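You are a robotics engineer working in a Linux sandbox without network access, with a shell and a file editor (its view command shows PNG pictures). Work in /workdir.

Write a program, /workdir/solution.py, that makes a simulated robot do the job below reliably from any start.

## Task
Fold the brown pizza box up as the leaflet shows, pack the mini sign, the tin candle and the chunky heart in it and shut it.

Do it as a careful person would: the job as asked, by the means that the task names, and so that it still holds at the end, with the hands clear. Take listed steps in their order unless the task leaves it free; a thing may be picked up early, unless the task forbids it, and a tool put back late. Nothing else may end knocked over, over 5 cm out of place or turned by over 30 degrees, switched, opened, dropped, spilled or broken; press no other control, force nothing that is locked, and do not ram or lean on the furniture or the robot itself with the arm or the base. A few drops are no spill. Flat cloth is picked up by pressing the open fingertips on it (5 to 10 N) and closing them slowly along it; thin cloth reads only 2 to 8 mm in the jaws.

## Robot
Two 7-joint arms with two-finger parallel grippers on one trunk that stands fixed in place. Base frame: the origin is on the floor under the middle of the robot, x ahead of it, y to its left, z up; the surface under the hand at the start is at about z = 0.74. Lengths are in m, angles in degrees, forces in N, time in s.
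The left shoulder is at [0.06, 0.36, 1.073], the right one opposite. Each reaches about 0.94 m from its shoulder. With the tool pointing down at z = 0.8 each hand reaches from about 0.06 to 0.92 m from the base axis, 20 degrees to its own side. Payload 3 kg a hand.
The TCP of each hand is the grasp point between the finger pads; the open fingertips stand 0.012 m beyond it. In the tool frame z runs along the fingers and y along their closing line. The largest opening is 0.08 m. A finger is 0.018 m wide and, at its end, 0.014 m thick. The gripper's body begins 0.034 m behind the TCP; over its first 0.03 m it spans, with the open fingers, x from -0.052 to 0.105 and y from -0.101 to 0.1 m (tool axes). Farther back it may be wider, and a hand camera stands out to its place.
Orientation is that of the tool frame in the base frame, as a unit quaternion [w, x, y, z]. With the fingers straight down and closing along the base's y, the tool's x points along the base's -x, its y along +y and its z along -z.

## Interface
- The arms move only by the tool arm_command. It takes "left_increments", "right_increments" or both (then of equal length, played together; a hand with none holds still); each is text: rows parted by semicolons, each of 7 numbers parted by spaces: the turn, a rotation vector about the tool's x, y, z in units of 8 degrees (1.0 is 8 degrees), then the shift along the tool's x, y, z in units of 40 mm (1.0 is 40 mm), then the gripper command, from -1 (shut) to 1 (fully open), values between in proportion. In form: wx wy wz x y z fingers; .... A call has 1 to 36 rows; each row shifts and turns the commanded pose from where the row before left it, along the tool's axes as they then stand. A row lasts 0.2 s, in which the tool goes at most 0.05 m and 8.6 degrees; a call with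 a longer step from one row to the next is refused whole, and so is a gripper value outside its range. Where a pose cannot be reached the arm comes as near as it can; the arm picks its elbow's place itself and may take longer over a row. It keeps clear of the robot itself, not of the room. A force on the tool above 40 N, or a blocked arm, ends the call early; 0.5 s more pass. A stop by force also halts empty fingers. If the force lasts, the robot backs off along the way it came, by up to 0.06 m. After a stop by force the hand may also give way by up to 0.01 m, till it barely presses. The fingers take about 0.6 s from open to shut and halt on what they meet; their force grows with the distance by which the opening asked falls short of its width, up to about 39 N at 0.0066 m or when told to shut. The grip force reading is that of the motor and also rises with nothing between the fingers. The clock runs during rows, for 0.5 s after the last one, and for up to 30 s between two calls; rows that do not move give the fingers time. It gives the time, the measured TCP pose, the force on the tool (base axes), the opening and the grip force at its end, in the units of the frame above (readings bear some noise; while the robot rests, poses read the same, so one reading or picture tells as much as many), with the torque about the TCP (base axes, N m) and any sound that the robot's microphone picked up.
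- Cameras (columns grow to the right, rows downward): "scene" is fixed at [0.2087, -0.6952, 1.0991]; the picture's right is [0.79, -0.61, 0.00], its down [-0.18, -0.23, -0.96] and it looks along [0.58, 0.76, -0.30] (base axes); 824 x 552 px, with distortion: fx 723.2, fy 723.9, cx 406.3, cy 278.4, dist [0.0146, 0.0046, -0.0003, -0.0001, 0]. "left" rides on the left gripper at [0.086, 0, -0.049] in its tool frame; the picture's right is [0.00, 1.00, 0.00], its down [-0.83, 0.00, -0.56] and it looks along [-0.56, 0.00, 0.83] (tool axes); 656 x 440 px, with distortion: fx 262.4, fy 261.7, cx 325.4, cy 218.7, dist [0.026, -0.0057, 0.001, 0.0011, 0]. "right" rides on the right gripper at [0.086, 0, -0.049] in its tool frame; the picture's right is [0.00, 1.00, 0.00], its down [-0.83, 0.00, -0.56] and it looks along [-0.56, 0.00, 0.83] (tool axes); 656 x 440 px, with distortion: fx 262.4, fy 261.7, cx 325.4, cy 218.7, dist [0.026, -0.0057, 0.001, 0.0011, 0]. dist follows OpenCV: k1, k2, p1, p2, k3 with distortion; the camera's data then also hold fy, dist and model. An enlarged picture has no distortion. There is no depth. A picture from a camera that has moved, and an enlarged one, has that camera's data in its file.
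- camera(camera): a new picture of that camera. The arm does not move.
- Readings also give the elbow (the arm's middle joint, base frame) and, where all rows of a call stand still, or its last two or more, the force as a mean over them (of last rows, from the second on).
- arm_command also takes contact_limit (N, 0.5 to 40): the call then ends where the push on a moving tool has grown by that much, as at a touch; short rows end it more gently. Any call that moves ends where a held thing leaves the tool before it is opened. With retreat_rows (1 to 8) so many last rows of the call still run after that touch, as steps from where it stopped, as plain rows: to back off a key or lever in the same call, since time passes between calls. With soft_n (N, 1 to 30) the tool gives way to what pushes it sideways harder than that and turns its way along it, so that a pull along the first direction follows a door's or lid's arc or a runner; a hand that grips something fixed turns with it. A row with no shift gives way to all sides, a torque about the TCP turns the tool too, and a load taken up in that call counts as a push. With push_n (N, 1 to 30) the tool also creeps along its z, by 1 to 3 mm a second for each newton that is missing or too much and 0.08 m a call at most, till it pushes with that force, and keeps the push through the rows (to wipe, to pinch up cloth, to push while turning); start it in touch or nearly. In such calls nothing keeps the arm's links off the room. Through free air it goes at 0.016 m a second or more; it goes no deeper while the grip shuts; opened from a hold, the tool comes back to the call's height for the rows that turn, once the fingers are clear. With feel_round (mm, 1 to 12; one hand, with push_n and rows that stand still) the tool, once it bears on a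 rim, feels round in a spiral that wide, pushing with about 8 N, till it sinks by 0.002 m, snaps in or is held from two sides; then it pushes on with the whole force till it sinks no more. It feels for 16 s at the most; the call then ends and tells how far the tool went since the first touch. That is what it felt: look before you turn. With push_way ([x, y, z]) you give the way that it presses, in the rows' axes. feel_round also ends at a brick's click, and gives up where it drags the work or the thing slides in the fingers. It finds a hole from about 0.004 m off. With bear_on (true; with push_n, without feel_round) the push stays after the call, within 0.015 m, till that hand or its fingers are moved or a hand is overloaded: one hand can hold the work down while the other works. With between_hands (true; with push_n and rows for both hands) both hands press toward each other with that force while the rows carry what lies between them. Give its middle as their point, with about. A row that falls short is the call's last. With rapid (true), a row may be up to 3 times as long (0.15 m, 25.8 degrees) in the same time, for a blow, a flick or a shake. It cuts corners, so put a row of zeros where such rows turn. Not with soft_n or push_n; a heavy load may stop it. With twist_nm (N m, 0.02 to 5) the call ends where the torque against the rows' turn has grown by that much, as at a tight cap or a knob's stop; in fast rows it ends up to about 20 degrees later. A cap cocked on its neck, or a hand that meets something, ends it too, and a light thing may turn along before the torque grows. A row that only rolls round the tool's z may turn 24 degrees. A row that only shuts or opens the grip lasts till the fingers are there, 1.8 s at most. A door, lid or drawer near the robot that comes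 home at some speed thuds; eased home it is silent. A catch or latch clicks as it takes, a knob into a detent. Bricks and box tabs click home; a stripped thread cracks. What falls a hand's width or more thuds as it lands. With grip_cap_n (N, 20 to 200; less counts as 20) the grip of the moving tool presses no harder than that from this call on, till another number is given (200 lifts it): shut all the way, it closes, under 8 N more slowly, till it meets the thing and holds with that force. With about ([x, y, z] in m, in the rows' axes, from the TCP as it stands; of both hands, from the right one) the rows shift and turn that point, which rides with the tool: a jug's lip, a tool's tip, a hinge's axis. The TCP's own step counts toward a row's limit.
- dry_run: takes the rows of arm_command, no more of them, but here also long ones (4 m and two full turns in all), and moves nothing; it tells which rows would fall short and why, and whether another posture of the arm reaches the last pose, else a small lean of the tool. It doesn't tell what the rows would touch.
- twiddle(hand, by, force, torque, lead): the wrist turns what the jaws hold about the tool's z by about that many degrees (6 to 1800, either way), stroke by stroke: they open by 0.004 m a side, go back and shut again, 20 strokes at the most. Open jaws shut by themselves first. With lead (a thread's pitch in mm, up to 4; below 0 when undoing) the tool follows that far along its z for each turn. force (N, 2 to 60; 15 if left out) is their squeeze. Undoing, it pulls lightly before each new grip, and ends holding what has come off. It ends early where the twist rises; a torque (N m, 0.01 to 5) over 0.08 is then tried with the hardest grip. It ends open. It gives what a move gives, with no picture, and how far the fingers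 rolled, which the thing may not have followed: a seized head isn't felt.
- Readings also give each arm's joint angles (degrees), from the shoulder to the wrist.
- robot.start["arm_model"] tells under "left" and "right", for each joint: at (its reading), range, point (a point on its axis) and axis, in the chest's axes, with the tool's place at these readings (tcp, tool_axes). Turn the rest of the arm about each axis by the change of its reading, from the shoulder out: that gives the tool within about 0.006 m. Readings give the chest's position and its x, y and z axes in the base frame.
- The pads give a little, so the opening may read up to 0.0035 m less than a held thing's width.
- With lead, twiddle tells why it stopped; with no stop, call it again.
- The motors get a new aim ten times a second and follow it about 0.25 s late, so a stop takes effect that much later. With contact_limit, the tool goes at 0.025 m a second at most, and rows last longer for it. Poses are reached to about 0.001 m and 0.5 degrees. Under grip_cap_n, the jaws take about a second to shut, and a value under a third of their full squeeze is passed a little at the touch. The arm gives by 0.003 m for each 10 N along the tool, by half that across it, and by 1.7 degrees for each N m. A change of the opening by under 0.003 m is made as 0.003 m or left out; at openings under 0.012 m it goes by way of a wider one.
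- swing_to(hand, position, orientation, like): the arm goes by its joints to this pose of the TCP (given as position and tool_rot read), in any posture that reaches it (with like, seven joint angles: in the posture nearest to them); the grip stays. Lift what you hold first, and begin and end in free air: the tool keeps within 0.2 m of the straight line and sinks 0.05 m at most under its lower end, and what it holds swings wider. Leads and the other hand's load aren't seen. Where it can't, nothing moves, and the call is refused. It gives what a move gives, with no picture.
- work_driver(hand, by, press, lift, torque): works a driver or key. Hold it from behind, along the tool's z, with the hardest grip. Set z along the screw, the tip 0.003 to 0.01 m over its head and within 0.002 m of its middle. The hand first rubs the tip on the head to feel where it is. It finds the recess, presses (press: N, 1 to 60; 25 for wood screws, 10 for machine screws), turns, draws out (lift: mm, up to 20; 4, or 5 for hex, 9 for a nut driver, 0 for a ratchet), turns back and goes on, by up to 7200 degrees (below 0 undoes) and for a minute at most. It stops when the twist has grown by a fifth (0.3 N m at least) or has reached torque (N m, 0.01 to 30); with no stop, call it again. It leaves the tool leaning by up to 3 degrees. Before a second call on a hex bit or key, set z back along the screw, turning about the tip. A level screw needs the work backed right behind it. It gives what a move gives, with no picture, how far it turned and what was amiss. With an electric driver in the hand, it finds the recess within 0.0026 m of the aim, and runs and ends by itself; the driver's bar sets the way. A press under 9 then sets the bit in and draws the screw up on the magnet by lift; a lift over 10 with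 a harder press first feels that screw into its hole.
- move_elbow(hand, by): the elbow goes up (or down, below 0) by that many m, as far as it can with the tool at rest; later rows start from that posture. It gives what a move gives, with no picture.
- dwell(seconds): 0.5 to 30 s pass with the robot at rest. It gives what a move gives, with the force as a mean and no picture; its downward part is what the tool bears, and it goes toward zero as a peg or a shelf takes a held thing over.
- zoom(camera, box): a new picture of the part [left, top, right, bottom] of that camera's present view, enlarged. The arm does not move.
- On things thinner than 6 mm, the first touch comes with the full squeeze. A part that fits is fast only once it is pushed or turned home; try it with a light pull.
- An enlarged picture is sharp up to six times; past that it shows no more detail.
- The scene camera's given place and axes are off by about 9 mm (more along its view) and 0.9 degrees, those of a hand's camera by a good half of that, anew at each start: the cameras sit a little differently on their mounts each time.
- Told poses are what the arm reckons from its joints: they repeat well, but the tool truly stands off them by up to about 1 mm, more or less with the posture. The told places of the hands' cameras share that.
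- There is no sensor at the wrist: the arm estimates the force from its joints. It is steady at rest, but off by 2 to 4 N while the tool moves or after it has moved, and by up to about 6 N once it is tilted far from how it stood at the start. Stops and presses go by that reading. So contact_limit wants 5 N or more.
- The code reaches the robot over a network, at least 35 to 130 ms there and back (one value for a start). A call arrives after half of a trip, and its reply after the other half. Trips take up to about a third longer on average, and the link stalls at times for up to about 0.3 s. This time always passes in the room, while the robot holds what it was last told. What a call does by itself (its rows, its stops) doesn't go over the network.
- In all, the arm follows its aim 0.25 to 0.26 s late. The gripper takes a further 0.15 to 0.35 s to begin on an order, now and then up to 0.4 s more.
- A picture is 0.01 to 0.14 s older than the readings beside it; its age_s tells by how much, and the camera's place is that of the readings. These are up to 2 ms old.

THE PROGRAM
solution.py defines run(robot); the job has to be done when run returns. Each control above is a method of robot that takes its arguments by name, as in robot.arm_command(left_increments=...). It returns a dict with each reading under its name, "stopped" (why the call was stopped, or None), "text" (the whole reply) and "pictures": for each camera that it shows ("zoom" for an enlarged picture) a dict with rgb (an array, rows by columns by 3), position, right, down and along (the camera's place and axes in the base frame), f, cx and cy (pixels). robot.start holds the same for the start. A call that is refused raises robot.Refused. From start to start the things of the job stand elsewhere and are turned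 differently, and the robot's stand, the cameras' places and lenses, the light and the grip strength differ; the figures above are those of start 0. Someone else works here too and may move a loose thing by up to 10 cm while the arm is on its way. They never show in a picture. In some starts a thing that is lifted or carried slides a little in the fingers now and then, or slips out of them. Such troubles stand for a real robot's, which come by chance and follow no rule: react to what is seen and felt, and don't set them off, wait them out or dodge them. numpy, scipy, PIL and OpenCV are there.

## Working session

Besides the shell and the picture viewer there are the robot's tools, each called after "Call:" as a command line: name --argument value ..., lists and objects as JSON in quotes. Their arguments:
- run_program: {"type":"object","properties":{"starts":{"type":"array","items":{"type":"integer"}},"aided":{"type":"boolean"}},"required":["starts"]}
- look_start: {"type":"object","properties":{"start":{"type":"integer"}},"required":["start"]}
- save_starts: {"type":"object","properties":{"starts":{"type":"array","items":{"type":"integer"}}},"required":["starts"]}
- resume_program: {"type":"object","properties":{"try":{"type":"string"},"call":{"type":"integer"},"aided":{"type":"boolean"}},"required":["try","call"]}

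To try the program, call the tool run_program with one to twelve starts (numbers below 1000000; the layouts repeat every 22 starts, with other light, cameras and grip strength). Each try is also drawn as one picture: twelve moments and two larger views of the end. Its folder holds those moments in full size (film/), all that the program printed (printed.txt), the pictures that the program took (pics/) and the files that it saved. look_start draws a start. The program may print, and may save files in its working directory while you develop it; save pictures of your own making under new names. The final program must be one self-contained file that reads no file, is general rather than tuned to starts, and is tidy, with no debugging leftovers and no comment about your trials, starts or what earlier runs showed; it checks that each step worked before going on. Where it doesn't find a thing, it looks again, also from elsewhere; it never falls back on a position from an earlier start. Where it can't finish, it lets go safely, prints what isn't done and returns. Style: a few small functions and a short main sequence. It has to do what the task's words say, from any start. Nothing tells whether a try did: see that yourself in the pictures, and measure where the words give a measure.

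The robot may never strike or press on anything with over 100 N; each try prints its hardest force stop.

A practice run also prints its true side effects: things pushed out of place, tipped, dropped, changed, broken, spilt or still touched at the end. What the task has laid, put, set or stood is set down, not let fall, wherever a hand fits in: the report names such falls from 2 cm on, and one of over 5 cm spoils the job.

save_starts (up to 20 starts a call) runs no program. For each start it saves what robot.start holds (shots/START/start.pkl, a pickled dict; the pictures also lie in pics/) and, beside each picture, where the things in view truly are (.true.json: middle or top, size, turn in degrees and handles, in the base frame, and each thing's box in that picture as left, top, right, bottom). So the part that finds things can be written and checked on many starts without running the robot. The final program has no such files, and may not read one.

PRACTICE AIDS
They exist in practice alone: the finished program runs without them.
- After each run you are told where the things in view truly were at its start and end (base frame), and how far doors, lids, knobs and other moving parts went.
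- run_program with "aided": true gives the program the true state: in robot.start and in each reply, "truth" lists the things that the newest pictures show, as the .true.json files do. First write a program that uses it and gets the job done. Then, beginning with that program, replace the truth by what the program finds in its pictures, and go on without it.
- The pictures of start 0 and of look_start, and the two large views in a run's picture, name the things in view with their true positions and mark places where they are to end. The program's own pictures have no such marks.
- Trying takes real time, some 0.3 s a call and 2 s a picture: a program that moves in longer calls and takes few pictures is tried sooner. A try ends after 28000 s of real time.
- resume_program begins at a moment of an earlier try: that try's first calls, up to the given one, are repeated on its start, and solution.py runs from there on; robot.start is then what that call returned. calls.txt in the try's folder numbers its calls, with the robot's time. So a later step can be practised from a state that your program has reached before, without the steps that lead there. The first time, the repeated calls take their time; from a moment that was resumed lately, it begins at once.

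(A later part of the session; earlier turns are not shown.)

```bash
cd /workdir; cat dev/d_steps.py
```

```text
# ------------------------------------------------------------------ folding

FRONT = {'front wall': 89.3, 'wall top': 90, 'inner wall': 89.3}
TRAY = {**FRONT, 'far side': 89, 'near side': 89, 'far front ear': 90, 'near front ear': 90}


def hold(hand, box, x, y, heading, lean=0, width=80, z=3):
    """Press the fingertips on the card and keep pressing, so that the box stays put."""
    hand.enter(box.tool(x, y, z + 3 + 9 * sin(lean), heading, lean * vec(cos(heading), sin(heading)), width))
    hand.touch()
    out = (hand.p - hand.shoulder) * (1, 1, 0)
    hand.go((hand.p - 2.4 * out / norm(out), None, None), STILL, STILL, STILL, push=vec(0, 0, -28), bear_on=True)


class Pad:
    """A hand that works a panel with the pad of its outer finger. The crease's frame has x pointing outward."""

    def __init__(self, hand, crease, v, heading, slant):
        self.hand, self.crease, self.v, self.slant = hand, crease, v, slant
        self.A = attitude(heading, slant * cos(heading), slant * sin(heading))
        hand.way_out = crease.R @ vec(25, 0, 0)

    def tip(self, width):
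        return vec(9 * np.sign(self.slant), np.sign(self.A[0, 1]) * width / 2, 12)

    def stance(self, angle, under):
        """The lean and the opening that keep the rest of the hand clear at this angle of the panel."""
        return np.interp(angle, (40, 135), (20 if under else 3, 22)), np.interp(angle, (45, 100), (80, 45))

    def pose(self, u, z, angle=0, under=False):
        lean, width = self.stance(angle, under)
        R = self.crease.R @ turn(0, lean, 0) @ self.A
        return self.crease.at(u, self.v, z) - R @ self.tip(width), R, width

    def where(self):
        return self.crease.local(self.hand.point(*self.tip(self.hand.width)))


class Flank(Pad):
    """The same with the flank of the shut fingers."""

    def __init__(self, hand, crease, v):
        super().__init__(hand, crease, v, 0, 0)

    def tip(self, width):
        return vec(-9, 0, 12)

    def stance(self, angle, under):
        return np.interp(angle, (8, 55), (0, 20)), 0


def bite(pad, length, force):
    """Set the fingertip on the table beside the panel's edge and push against the edge. Gives the table's level."""
    pad.hand.go(pad.pose(length + 4, 5))
    pad.hand.touch()
    level = pad.where()[2]
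    pad.hand.shift(pad.crease.R @ vec(-9, 0, 0), step=0.6, contact_limit=7)
    pad.hand.go(*[STILL] * 6, push=pad.crease.R @ vec(-force, 0, -4))
    return level


def lift_edge(pad, length):
    """Raise a flat panel's edge by friction, so that it stays a little up and a fingertip gets under it."""
    hand, R = pad.hand, pad.crease.R
    hand.enter(pad.pose(length + 4, 5))
    for force in (15, 17, 19, 21):
        level = bite(pad, length, force)
        (u, _, z), start = pad.where(), hand.p
        first, last = np.degrees(np.arcsin(np.clip([(z - level) / length, 21 / length], 0, 1)))
        arc = [length * vec(cos(a) - cos(first), 0, sin(a) - sin(first)) for a in np.linspace(first, last, 9)[1:]]
        hand.go(*[(start + R @ d, None, None) for d in arc], push=R @ vec(-force, 0, 0))
        slipped = u + arc[-1][0] - pad.where()[0]
        hand.leave(R @ vec(22 + max(slipped, 0), 0, 0))
        if slipped < 4:
            return
        hand.go(pad.pose(length + 4, 12))
    raise Stopped("the fingertip kept slipping off the panel's edge")


def bend(pad, length, now, top, overhangs=False):
    """Carry a panel from the angle `now` round to `top`, and ease it back to where it comes to rest."""
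    hand, under, offset = pad.hand, overhangs or now > 14, 0

    def at(angle):
        lean = pad.stance(angle, under)[0]
        lap = np.interp(angle, (35, 70), (12 if under else 4, 8))
        r, lower = (length, lap) if angle < 90 - lean else (length - lap, 0)
        u = r * cos(angle) + 1.5 * sin(angle) - lower * sin(lean) - np.interp(angle, (35, 90), (3, 0) if under else (0, -5))
        z = r * sin(angle) + 1.5 - 1.5 * cos(angle) - lower * cos(lean)
        p, R, w = pad.pose(u, z if overhangs or not under else max(z, 3), angle, under)
        return p + offset, R, w

    if under:
        hand.enter(pad.pose(length + 8, -12 if overhangs else 5, 0, under))
        hand.go(at(0 if overhangs else 10), step=8)
    else:
        lift_edge(pad, length)
        bite(pad, length, 15)
        offset = hand.p - at(4)[0]
    hand.go(*[at(a) for a in np.r_[np.arange(8, 50, 5), np.linspace(53, top - 15, 12), np.linspace(top - 14, top, 12)]], STILL, STILL, STILL)
    hand.go(*[at(a) for a in np.linspace(top, 0.55 * top - 6, 7)])


# The sides are bent nearly flat, so that they spring back to upright.
def fold_far_side(left, right, box):
    hold(right, box, -30, -30, 235, 20)
    bend(Pad(left, box.sub(86.6, 0, 0), 48, 94, 12), 48, box.angles.get('far side', 0), 173)


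def fold_near_side(left, right, box):
    hold(left, box, 20, 55, 90)
    bend(Pad(right, box.sub(-86.6, 0, 180), 68, 90, 15), 48, 0, 173, overhangs=True)


def sweep_ear(hand, box, ear, heading, lean, top):
    """Swing an ear inward with the shut fingers, which just touch its outer face all the way."""
    s, e = np.sign(PANELS[ear][3][0][0]), PANELS[ear][2][1]
    corners = grid((9, -9), (14, -14), (0, -25)).reshape(-1, 3) @ attitude(heading, *lean).T
    way = []
    for angle in (-60, -45, -30, -20, *np.linspace(-10, top, 17)):
        angles = {PANELS[ear][0]: 88, ear: angle}
        spot, outward = carried(ear, angles, 111 * s, e * np.interp(angle, (-60, -10), (116, 132.2))), -folded(ear, angles)[0][:, 2]
        tip, level = vec(*spot[:2], 25), outward * (1, 1, 0)
        way.append(box.tool(*(tip - level * ((tip + corners - spot) @ outward).min() / (level @ outward)), heading, lean, 0))
    hand.enter(way[0], height=90, aside=0)
    hand.go(*way[1:], STILL, *way[-2:10:-2])
    hand.shift(vec(0, 0, 65))


def fold_front_ears(left, right, box):
    hold(right, box, 0, -175, 270)
    for ear in ('far front ear', 'near front ear'):
        sweep_ear(left, box, ear, 90, (0, 15), 150)


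def strip_point(wall, kink, r=191.5):
    """A point of the inner wall's outer face, with the front wall raised by `wall` and its top bent by `kink`."""
    inner = min(14, kink / 2)
    return carried('inner wall', {'front wall': wall, 'wall top': kink - inner, 'inner wall': inner}, 0, r)


def crease_front(left, right, box):
    """Bend the front strip at its top. Each round leaves its end higher, so that the next has a safer hold."""
    hold(right, box, 0, -70, 270)
    pad = Pad(left, box.sub(0, 91.5, 90), -6, 90, -6)
    left.enter(pad.pose(104, 5))
    for rest, *stages in (((0, 0), (4, 8), (6, 17), (2, 8)), ((0, 2), (4, 10), (7, 22), (8, 32), (3, 18)),
                          ((1, 6), (4, 14), (8, 26), (13, 38), (19, 50), (25, 58), (14, 38))):
        bite(pad, 100, 13)
        origin = left.p + left.R @ pad.tip(80) - box.R @ strip_point(*rest)
        leans = [box.R @ turn(-0.6 * wall, 0, 0) @ box.R.T @ left.R for wall, _ in stages]
        left.go(*[(origin + box.R @ strip_point(*stage) - R @ pad.tip(80), R, None) for stage, R in zip(stages, leans)], step=4)
        left.leave(left.way_out)


def roll_front(left, right, box):
    """Roll the front strip over the ears with one finger, while the other raises the front wall from behind."""
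    def curl(wall, kink, width=0, lean=18):
        point = strip_point(wall, kink) - 13 * vec(0, sin(18), cos(18)) if wall + kink < 72 else strip_point(wall, kink, 178.5)
        return box.tool(0, *point[1:], 180, (0, lean), width, (0, -width / 2 - 14, 10))

    def astride(y, z, width, lean):
        return box.tool(0, y, z, 180, (0, lean), width, (0, width / 2, 12))

    hold(right, box, 0, -70, 270)
    left.enter(box.tool(0, 198, 13, 180, (0, 18), 0, (0, -14, 10)), height=110, aside=0)
    left.go(curl(6, 26), curl(18, 45), curl(30, 58, 14, 25), curl(45, 65, 44, 38), step=4, swing=4)
    raised, pressed = astride(95.5, 42, 40, 40), astride(94.5, 41, 40, 14)
    left.go(astride(134, 35, 44, 40), astride(126, 32, 44, 40), astride(112, 38, 42, 40), raised, step=4)
    # The first press sets the sides upright, and easing off lets the ears slip back against the front wall.
    left.go(pressed, STILL, raised, STILL, pressed, swing=4)
    if left.go(astride(94, 35, 37, 14), astride(93, 27, 32, 15), astride(93, 16, 28, 18), step=2, contact_limit=18):
        raise Stopped('the ears are in the way of the inner wall')
    right.leave(vec(0, 0, 75))
    right.shift(vec(0, -150, 45))
    lock_front(left, box)


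def lock_front(left, box):
    """Squeeze the inner wall against the front wall, and press its tabs into their slots with the palm."""
    def pinch(width, lean=0, z=11):
        return box.tool(0, 80, z + 10 * sin(lean), 180, (0, lean), width)

    left.go(pinch(28, -3, 15), pinch(28), swing=3)
    left.jaws(0)
    for tries_left in range(5, -1, -1):
        if left.width < 10.5:
            break
        if not tries_left:
            raise Stopped('the inner wall is stuck')
        # Rocking the hand lifts the tabs over the base.
        left.go(pinch(0, 8), STILL, STILL, pinch(0), STILL, STILL, swing=3)
    left.jaws(8)
    left.touch(8)
    left.press(15)
    # The jaws only just hold the wall, and each change of their opening lets it slip down between them.
    clicks = left.clicks
    for width in (7, 8) * 4:
        if left.clicks < clicks + 2:
            left.go((None, None, width), *[STILL] * 5, push=vec(0, 0, -30))
    left.go((None, None, 12), *[STILL] * 5, push=vec(0, 0, -30))


def fold_back_ears(left, right, box):
    hold(left, box, 0, 85.5, 90, z=52)
    for ear, lean in (('far back ear', -10), ('near back ear', 6)):
        sweep_ear(right, box, ear, 270, (lean, -20), 176)


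# The wings are bent no further than needed: it is their spring against the side walls that holds the lid shut.
def fold_far_wing(left, right, box):
    hold(left, box, -20, -203, 141, 22, 60)
    bend(Pad(right, box.sub(82, 0, 0), -271, 270, 18), 40.3, box.angles.get('far wing', 0), 104)


def fold_near_wing(left, right, box):
    hold(left, box, 18, -167, 88, 22, 65)
    bend(Pad(right, box.sub(-82, 0, 180), 270, 90, 10), 40.3, 0, 104, overhangs=True)


def fold_flap(left, right, box):
    hold(left, box, 0, -178, 98, 19)
    bend(Flank(right, box.sub(0, -312.5, -90), 25), 39.2, box.angles.get('flap', 0), 170)


def pinch_front(left, box):
    left.enter(box.tool(0, 88, 28, 180, width=36), 90, 0)
    left.jaws(0)
    if not 6 < left.width < 14:
        raise Stopped('the front wall is not between the fingers')


def lid_point(wall, lid, r=312.5):
    return carried('lid', {'back wall': wall, 'lid': lid}, 0, -r)


def behind_lid(box, wall, lid, x, lap):
    """The flank of the shut fingers against the lid's outer face, `lap` short of its end."""
    p = lid_point(wall, lid, 313) - lap * vec(0, -sin(20), cos(20)) if wall + lid < 70 else lid_point(wall, lid, 313 - lap)
    return box.tool(x, *p[1:], 270, (0, -20), 0, (-9, 0, 12))


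def lift_lid(left, right, box):
    """Lift the lid by its flap, which bends the back wall enough for a finger to get under the lid."""
    def at(angle, width=None):
        lean = angle * 0.47
        p = lid_point(angle, 0, 312.5 + min(4, angle / 2)) + 1.5 * vec(0, sin(angle), cos(angle)) + 11 * vec(0, sin(lean), cos(lean))
        return box.tool(0, *p[1:], 180, (0, lean), width)

    now = box.angles.get('back wall', 0)
    pinch_front(left, box)
    left.press(10, bear_on=True)
    right.enter(at(now, 30), 90, 0)
    right.jaws(0)
    if right.width < 1:
        raise Stopped('the flap is not between the fingers')
    right.go(*[at(a) for a in np.r_[np.arange(now + 4, 68, 4), 68, np.arange(62, 16, -4)]])
    right.jaws(30)


def raise_back(left, right, box):
    """Push the lid over, so that the back wall stays raised."""
    def at(total):
        wall = min(total - 5, 85)
        return behind_lid(box, wall, total - wall, 0, np.interp(total, (20, 150), (26, 50)))

    left.enter(box.tool(0, 86.5, 60, 90, (0, 30), 0, (-9, 0, 12)), 90)
    left.touch(14)
    left.press(20, bear_on=True)
    now = box.angles['back wall'] + box.angles['lid']
    p, R, w = at(now)
    right.way_out = box.R @ vec(0, -40, 0)
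    right.enter((p + right.way_out, R, w), 130)
    right.go(*[at(a) for a in np.r_[np.arange(now, 138, 3), 138, np.arange(132, 44, -6)]])


def slide_tray(left, right, box, goal):
    pinch_front(left, box)
    p, R = goal.at(*box.local(left.p)), goal.R @ box.R.T @ left.R
    left.shift(vec(0, 0, 1))
    left.go((p + vec(0, 0, 1), R, None), (p, R, None), STILL, step=8, swing=2)
    left.jaws(36)


# ------------------------------------------------------------------ shutting

def at_wing(box, hand, wall, lid, wing, out):
    """The hand's shut fingers at the outer face of the wing on its side, `out` away from it."""
    s = -hand.side
    name, heading, lean = ('far wing', 375, (36, -4)) if s > 0 else ('near wing', 165, (-36, -4))
    corner = min(grid((9, -9), (14, -14), [12]).reshape(-1, 3), key=lambda c: s * (attitude(heading, *lean) @ c)[0])
    spot = carried(name, {'back wall': wall, 'lid': lid, name: wing}, 109 * s, -274.7)
    return box.tool(*(spot + vec(s * out, 0, 0)), heading, lean, 0, corner)


def tuck_wings(left, right, box):
    """Carry the lid forward by its wings, squeeze them in, and lower them inside the side walls."""
    wall, lid = box.angles['back wall'], box.angles['lid']
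    left.swing(left.p, left.R, ELBOW_LEVEL)
    for hand in (left, right):
        p, R, w = at_wing(box, hand, wall, lid, 40, 40)
        hand.way_out = box.R @ vec(-40 * hand.side, 0, 0)
        hand.go(hand.above(280), (p + vec(0, 0, 100), R, w), (p, R, w))
    # The hold is light until the lid stands upright: a tight one would drag the box along.
    stages = [vec(wall, lid, 40, 40)]
    for rows, *stage in ((4, wall, lid, 40, 2), (5, wall, lid, 66, -1.5), (20, 78, 33, 66, -1.5), (7, 85, 36, 95, -3),
                         (4, 88, 46, 95, -3), (9, 88, 71, 95, -3), (2, 88, 71, 95, 8), (1, 88, 71, 95, 30)):
        stages += list(np.linspace(stages[-1], stage, rows + 1)[1:])
    play({hand: [at_wing(box, hand, *stage) for stage in stages] for hand in (left, right)})


def press_lid(left, right, box):
    """Bring the lid down, with the flap pushed in behind the front wall."""
    def on_lid(total):
        return behind_lid(box, 88, total - 88, 20, 50)

    def at_flap(y, z):
        return box.tool(-30, y, z, 90, (0, 32), 0, (-9, 0, 12))

    right.go(on_lid(135), on_lid(150))
    right.go(on_lid(164), STILL, step=5)
    left.go(at_flap(115, 140), at_flap(113, 67))
    left.go(at_flap(76, 67), STILL, step=6)
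    right.go(on_lid(171), STILL, step=4)
    left.go(at_flap(100, 70), at_flap(104, 110), step=10)
    right.go(on_lid(176), on_lid(182), STILL, step=4)
    right.shift(vec(0, 0, 10), step=3)
```

```bash
cd /workdir; cat dev/e_main.py; cat dev/z_dbg.py; cat dev/sm.py; sh dev/build dbg
```

```text
# ------------------------------------------------------------------ the job

def drag(left, right, box, goal):
    """Slide the open blank with a fingertip of each hand pressed on it."""
    spots = {left: (-20, 65, (4, 5)), right: (0, -260, (-15, -12))}
    for hand, (x, y, lean) in spots.items():
        hand.enter(box.tool(x, y, 9, 180, lean, 0))
        hand.touch()
    count = int(max(norm(box.at(x, y) - goal.at(x, y)) for x, y, _ in spots.values()) / 5) + 2
    frames = [box.toward(goal, share) for share in np.linspace(0, 1, count + 1)]
    play({hand: [(hand.p + frame.at(x, y) - box.at(x, y), hand.R, 0) for frame in frames] for hand, (x, y, _) in spots.items()}, push_n=6)


def square_up(left, right, box, goal):
    """Turn and shift the open blank into line by pushing its edges with the fingertips, just above the table."""
    goal = goal.sub(0, goal.local(box.at(0, -80))[1] + 80, 0)
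    edges = {left: (82.5, 175), right: (122.3, -241)}
    wanted = [box.local(goal.at(0, y))[0] for _, y in edges.values()]
    # A push at one end moves the other end the opposite way, which the side to push from has to allow for.
    sides = dict(zip(edges, np.where(vec([2.2, 0.84], [0.84, 3.8]) @ wanted > 0, -1, 1)))

    def beside(hand, frame, gap, z=1.7):
        (x, y), s = edges[hand], sides[hand]
        return frame.tool(s * (x + gap), y, z, 180, (-3 * s, 0), 0, (9 * s, 0, 12))

    for hand in edges:
        hand.enter(beside(hand, box, 6, 8))
    frames = [box.toward(goal, share) for share in np.linspace(0, 1, int(max(np.abs(wanted)) / 5) + 3)]
    play({hand: [beside(hand, box, 6, 4), beside(hand, box, 6), beside(hand, box, 3), *[beside(hand, frame, 0) for frame in frames + [goal]],
                 beside(hand, goal, 4), beside(hand, goal, 4, 20)] for hand in edges})


def attempt(job, posture, move, *args):
    """Make a move with both hands, and take them off the work however it went."""
    with suppress(Stopped):
        job.stand_back(posture)
        move(job.left, job.right, job.box, *args)
    job.let_go()


def align(job, slack):
    """Bring the box to within `slack` of its station."""
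    for _ in range(10):
        if job.stances is OVER_BLANK:
            make_room(job)
        if all((abs(job.box.at(0, y) - job.station.at(0, y))[:2] < (slack, 3 * slack)).all() for y in (0, -270)):
            return
        _, goal, *beyond = route(job)
        attempt(job, ELBOWS_UP, slide_tray if job.locked else drag if beyond else square_up, goal)
        job.box = job.box.moved(goal)
        job.look({})
    raise Unfinished('the box could not be moved into place')


def fold(job, move, expected, done, slack=25):
    """Make a move until the creases' angles are seen to be as `done` wants them. It should leave them as `expected`."""
    for tries_left in range(4, -1, -1):
        if done(defaultdict(float, job.box.angles)):
            return
        if tries_left:
            align(job, slack)
            attempt(job, ELBOWS_OUT, move)
            job.look(expected)
    raise Unfinished('"%s" did not work' % move.__name__.replace('_', ' '))


def fold_tray(job):
    table = job.table
    job.station = Frame(table.near + 93, np.clip(110, table.right + 385, table.left - 220), 0)
    fold(job, fold_far_side, {'far side': 88, 'far front ear': -34, 'far back ear': -34}, lambda a: a['far side'] > 78, slack=6)
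    fold(job, fold_near_side, {'near side': 88, 'near front ear': -34, 'near back ear': -34}, lambda a: a['near side'] > 70)
    fold(job, fold_front_ears, {'far front ear': 72, 'near front ear': 72}, lambda a: min(a['far front ear'], a['near front ear']) > 45)
    fold(job, crease_front, {'wall top': 21, 'front wall': 4, 'inner wall': 0}, lambda a: carried('inner wall', a, 0, 191.5)[2] > 18)
    fold(job, roll_front, FRONT, lambda a: a['front wall'] > 75 and job.left.clicks + job.right.clicks >= 2)
    job.box, job.locked = job.box.bent(TRAY), TRAY
    fold(job, fold_back_ears, {'far back ear': 90, 'near back ear': 90}, lambda a: min(a['far back ear'], a['near back ear']) > 45)


def fold_lid(job):
    fold(job, fold_far_wing, {'far wing': 50}, lambda a: a['far wing'] > 36)
    fold(job, fold_near_wing, {'near wing': 50}, lambda a: a['near wing'] > 36, slack=15)
    fold(job, fold_flap, {'flap': 88}, lambda a: a['flap'] > 65)
    fold(job, lift_lid, {'back wall': 15, 'lid': 0}, lambda a: a['back wall'] + a['lid'] > 8)
    job.stances = OVER_TRAY
    fold(job, raise_back, {'back wall': 41, 'lid': 22}, lambda a: a['back wall'] > 28)


def pack_items(job):
    job.station, job.stances = Frame(job.table.near + 76, np.interp(job.table.near, (455, 555), (-30, 45)), -60), OVER_STATION
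    align(job, 12)
    for item in job.items:
        pack(job, item)


def shut_lid(job):
    wings = {'far wing': 88, 'near wing': 88}
    fold(job, tuck_wings, {'lid': 70, 'back wall': 87, **wings}, lambda a: a['back wall'] + a['lid'] > 135)
    fold(job, press_lid, {'lid': 91, 'back wall': 90, **wings}, lambda a: a['back wall'] + a['lid'] > 174 and min(map(a.get, wings)) > 65, slack=np.inf)


def run(robot):
    job = Job(robot)
    steps = [('find the things', Job.survey), ('fold the tray', fold_tray), ('fold the lid and the back wall', fold_lid),
             ('pack the items', pack_items), ('shut the lid', shut_lid)]
    try:
        while steps:
            steps[0][1](job)
            steps.pop(0)
    except (Unfinished, Stopped, robot.Refused) as trouble:
        print('Not done: %s (%s).' % (', '.join(name for name, _ in steps), trouble))
    job.let_go()


# ---- development only
import pickle, time
np.set_printoptions(precision=1, suppress=True, linewidth=200)
NAMES = {'left side': 'far side', 'right side': 'near side', 'left front ear': 'far front ear', 'right front ear': 'near front ear', 'left back ear': 'far back ear',
         'right back ear': 'near back ear', 'left lid wing': 'far wing', 'right lid wing': 'near wing', 'lid flap': 'flap'}
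D = {'n': 0, 'T': {}, 'job': None, 't': 0}
def short(n): return 'FW' if n == 'front wall' else ''.join(w[0] for w in n.split()) if ' ' in n else n
def true_pose(T):
    A, B = [], []
    for n, a in (('', (0, 0)), (' right side', (-86.6, 0)), (' left side', (86.6, 0)), (' front wall', (0, 91.5)), (' back wall', (0, -91.5))):
        t = T.get('brown pizza box' + n)
        if t: A.append(a); B.append(t.get('pivot', t['centre'])[:2])
    if len(A) < 2: return None
    A, B = np.array(A), np.array(B) * 1000; a, b = A - A.mean(0), B - B.mean(0)
    yaw = np.degrees(np.arctan2((a[:, 0] * b[:, 1] - a[:, 1] * b[:, 0]).sum(), (a * b).sum()))
    return vec(*(B.mean(0) - turn(0, 0, yaw)[:2, :2] @ A.mean(0)), yaw)
def log(*a):
    print('%d/%ds' % (D['n'], D['t']), *a, file=open('log.txt', 'a'))
    if D.get('echo'): print('%d/%ds' % (D['n'], D['t']), *a)
class Spy:
    def __init__(self, robot): self.r, self.start, self.Refused = robot, robot.start, robot.Refused
    def __getattr__(self, k):
        def call(**kw):
            D['n'] += 1
            r = getattr(self.r, k)(**kw)
            D['t'] = r.get('time', D['t'])
            if k not in ('camera', 'dry_run'):
                import traceback
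                where = ' '.join('%s:%d' % (f.name, f.lineno) for f in traceback.extract_stack()[:-1] if f.name not in ('g', 'go', 'play', 'run', 'attempt', '<module>'))[-90:]
                with open('trace.pkl', 'ab') as f: pickle.dump((D['n'], where, kw, {a: b for a, b in r.items() if a not in ('pictures', 'truth')}), f)
            D['T'].update({t['name']: t for t in r.get('truth') or []} if k == 'camera' else {})
            for l in r['text'].split('\n'):
                if 'heard' in l: log('  ', l)
            if 'held thing' in (r.get('stopped') or ''): log('  ', r['stopped'][:60])
            return r
        return call
def _stopped(self, *a): Exception.__init__(self, *a); log('  STOP', str(a[0])[:150], [h.pose()[0] - h.p for h in D['job'].hands] if 'short' in str(a[0]) else '')
Stopped.__init__ = _stopped
def report(job, tag, expected=()):
    T, b = D['T'], job.box
    A = {NAMES.get(n[16:], n[16:]): t['now'] for n, t in T.items() if 'now' in t}
    tp = true_pose(T)
    log(tag, vec(*b.o[:2], b.yaw), '' if tp is None else 'err %s' % (vec(*b.o[:2], b.yaw) - tp), ' '.join('%s=%.0f(%s)' % (short(c), b.angles[c], '%.0f' % A[c] if c in A else '') for c in expected))
def save(job, tag):
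    state = {k: (vars(v) if isinstance(v, (Frame, Table)) else v) for k, v in vars(job).items() if k in ('box', 'table', 'leaflet', 'station', 'stances')}
    state.update(mounts=[h.mount for h in job.hands], items=[i.frame and vars(i.frame) for i in job.items], packed=len(job.packed), clicks=job.left.clicks + job.right.clicks)
    pickle.dump(state, open('state_%d.pkl' % D['n'], 'wb'))
def restore(robot, s):
    job = Job(Spy(robot))
    def make(cls, d):
        if d is None: return None
        o = cls.__new__(cls); o.__dict__.update(d); return o
    job.box, job.table, job.station, job.leaflet = make(Box, s['box']), make(Table, s['table']), make(Frame, s['station']), s['leaflet']
    job.stances = [x for x in (OVER_BLANK, OVER_TRAY, OVER_STATION) if x == s['stances']][0] if s['stances'] in (OVER_BLANK, OVER_TRAY, OVER_STATION) else OVER_STATION
    for h, m in zip(job.hands, s['mounts']): h.mount[:] = m
    for i, f in zip(job.items, s['items']): i.frame = make(Frame, f)
    job.packed = job.items[:s['packed']]
    if job.box.angles.get('front wall') == 89.3 or s.get('clicks', 0) > 1: job.locked = TRAY; job.box = job.box.bent(TRAY); job.left.clicks = 2
    return job
def wrap(owner, name, after):
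    f = owner[name] if isinstance(owner, dict) else getattr(owner, name)
    def g(*a, **k):
        r = f(*a, **k); after(r, *a, **k); return r
    g.__name__ = name
    owner.__setitem__(name, g) if isinstance(owner, dict) else setattr(owner, name, g)
def item_err(item):
    t = D['T'].get(item.name)
    return '%s %s' % (vec(*item.frame.o[:2], item.frame.yaw), '' if not t else 'err %s' % vec(*(item.frame.o[:2] - vec(*t['centre'][:2]) * 1000), (item.frame.yaw - t['yaw'] + item.period / 2) % item.period - item.period / 2))
def _survey(r, job):
    report(job, 'survey'); log(' table', vec(job.table.near, job.table.right, job.table.left), 'leaflet', job.leaflet[0, :2], job.leaflet[36, :2], [h.mount for h in job.hands])
    log(' ', *[item_err(i) for i in job.items]); save(job, '')
wrap(Job, '__init__', lambda r, job, robot: D.update(job=job))
wrap(Job, 'survey', _survey)
_views = Job.views
def _fresh(self, *a):
    D['T'] = {}; return _views(self, *a)
Job.views = _fresh
wrap(Job, 'look', lambda r, job, expected=(): (report(job, ' look', expected), save(job, '')))
wrap(Job, 'search', lambda r, job, item, views=(): log('  searched', item.name, item_err(item)))
wrap(Item, 'sight', lambda r, item, view, a=0: a or log('  sight', item.name, r, item_err(item)))
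wrap(globals(), 'fit_box', lambda r, *a, **k: r or log('  fit failed'))
wrap(globals(), 'choose_grip', lambda g, job, item: log('  grip', item.name, g.hand.name, type(g).__name__[0], 'h %.0f' % g.hand.angles(g.pose(item.frame)[1])[0], g.pitch, g.roll, 'room %.0f' % g.clearance(item.frame, obstacles_to(job, item))))
wrap(globals(), 'pick', lambda g, job, item: log('  held %.1f' % g.hand.width))
wrap(globals(), 'lower', lambda r, job, g, f, level: log('  lowered %.1f' % r, vec(*f.o[:2], f.yaw), 'w %.1f' % g.hand.width))
_attempt = attempt
def attempt(job, posture, move, *a):
    log(move.__name__); _attempt(job, posture, move, *a)
_run = run
def _bite(level, pad, length, force): log('   bite', force, 'level %.1f' % level, pad.where(), pad.hand.read('wrist_force') @ pad.crease.R)
wrap(globals(), 'bite', _bite)
_go = Hand.go
def _g(self, *way, **k):
    r = _go(self, *way, **k)
    if len(way) == 36 or len(way) == 8 and 'push' in k: log('   arc', len(way), D['job'].box.local(self.point()), self.read('wrist_force') @ D['job'].box.R)
    return r
Hand.go = _g
def run(robot): _run(Spy(robot))
SEEN = {}
def peek(tag, hand=None, cams=('scene',)):
    job = D['job']
    T = {t['name']: t for c in cams for t in job.robot.camera(camera=c).get('truth') or []}
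    A = {short(NAMES.get(n[16:], n[16:])): t['now'] for n, t in T.items() if 'now' in t}
    tp = true_pose(T)
    log('  ', tag, '|', ' '.join('%s=%.0f' % (k, a) for k, a in A.items() if abs(a - SEEN.get(k, 0)) > 0.9), '|', tp,
        '' if hand is None else '| tip %s F %s w %.1f' % (job.box.local(hand.point()), hand.read('wrist_force') @ job.box.R, hand.width))
    SEEN.update({k: v for k, v in A.items() if abs(v - SEEN.get(k, 0)) > 0.9})
def trace(name='left', cams=('scene',)):
    go = Hand.go
    def g(self, *a, **k):
        r = go(self, *a, **k)
        if self.name in name: peek(self.name[0] + ' ' + ' '.join(k), self, cams)
        return r
    Hand.go = g
_view_init = View.__init__
def _vi(self, picture, mount):
    _view_init(self, picture, mount); self.raw = {**picture, 'rgb': cv2.imencode('.png', picture['rgb'])[1]}
View.__init__ = _vi
_measure = Job.measure
def _m(self, views, box, creases):
    if not hasattr(views[0], 'saved'):
        views[0].saved = True
        pickle.dump(dict(views=[(v.raw, v.mount.copy()) for v in views], box=vars(self.box.moved(box)), creases=dict(creases), table=vars(self.table), truth=D['T']), open('look_%d.pkl' % D['n'], 'wb'))
    return _measure(self, views, box, creases)
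Job.measure = _m
import sys,glob,re,os
# compact summary of runs: sequence of moves, stops, grips, odd looks
for run in sys.argv[1:]:
  for d in sorted(glob.glob('/workdir/runs/%s_start*'%run)):
    out=[]; last=''
    for l in open(d+'/log.txt'):
        n,rest=l.strip().split(' ',1); n=n.split('/')[0]; r=rest.strip()
        if re.fullmatch(r'\w+',r): out.append(''.join(w[0] for w in r.split('_'))+'@'+n if r!=last else 'AGAIN:'+r+'@'+n); last=r
        elif 'STOP' in r: out.append('['+n+' '+re.sub(r'stopped in |the |force on tool|; commanded.*|\(readings.*|\[array.*','',re.sub('the ','',r))[5:70]+']')
        elif r.startswith('grip'): out.append('{%s %s'%(n,' '.join(r.split()[2:]).replace('room ','r')) +'}')
        elif r.startswith('heard') and 'click' not in r: out.append('<%s %s>'%(n,r[7:40]))
        elif r.startswith('lowered'): out.append('low'+r.split()[1])
        elif r.startswith('bite'): out.append('b')
        elif 'fit failed' in r: out.append('FITFAIL@'+n)
        elif r.startswith('sight') and 'False' in r: out.append('NOSIGHT@'+n)
        elif r.startswith('searched') and int(n)>8: out.append('search@'+n)
        elif r.startswith('look'):
            m=re.search(r'err \[(.*?)\]',r)
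            if m and max(abs(float(x)) for x in m[1].split())>2.6: out.append('ERR@%s[%s]'%(n,m[1]))
            for k,a,b in re.findall(r'(\w+)=(-?\d+)\((-?\d+)\)',r):
                if abs(int(a)-int(b))>16: out.append('ANG@%s:%s=%s(%s)'%(n,k,a,b))
            lastlook=r
    print(os.path.basename(d),' '.join(out).replace('b b','bb').replace('b b','bb'),'| END',lastlook.split(']')[-1], open(d+'/printed.txt').read().strip()[-200:] if os.path.exists(d+'/printed.txt') else '')
```

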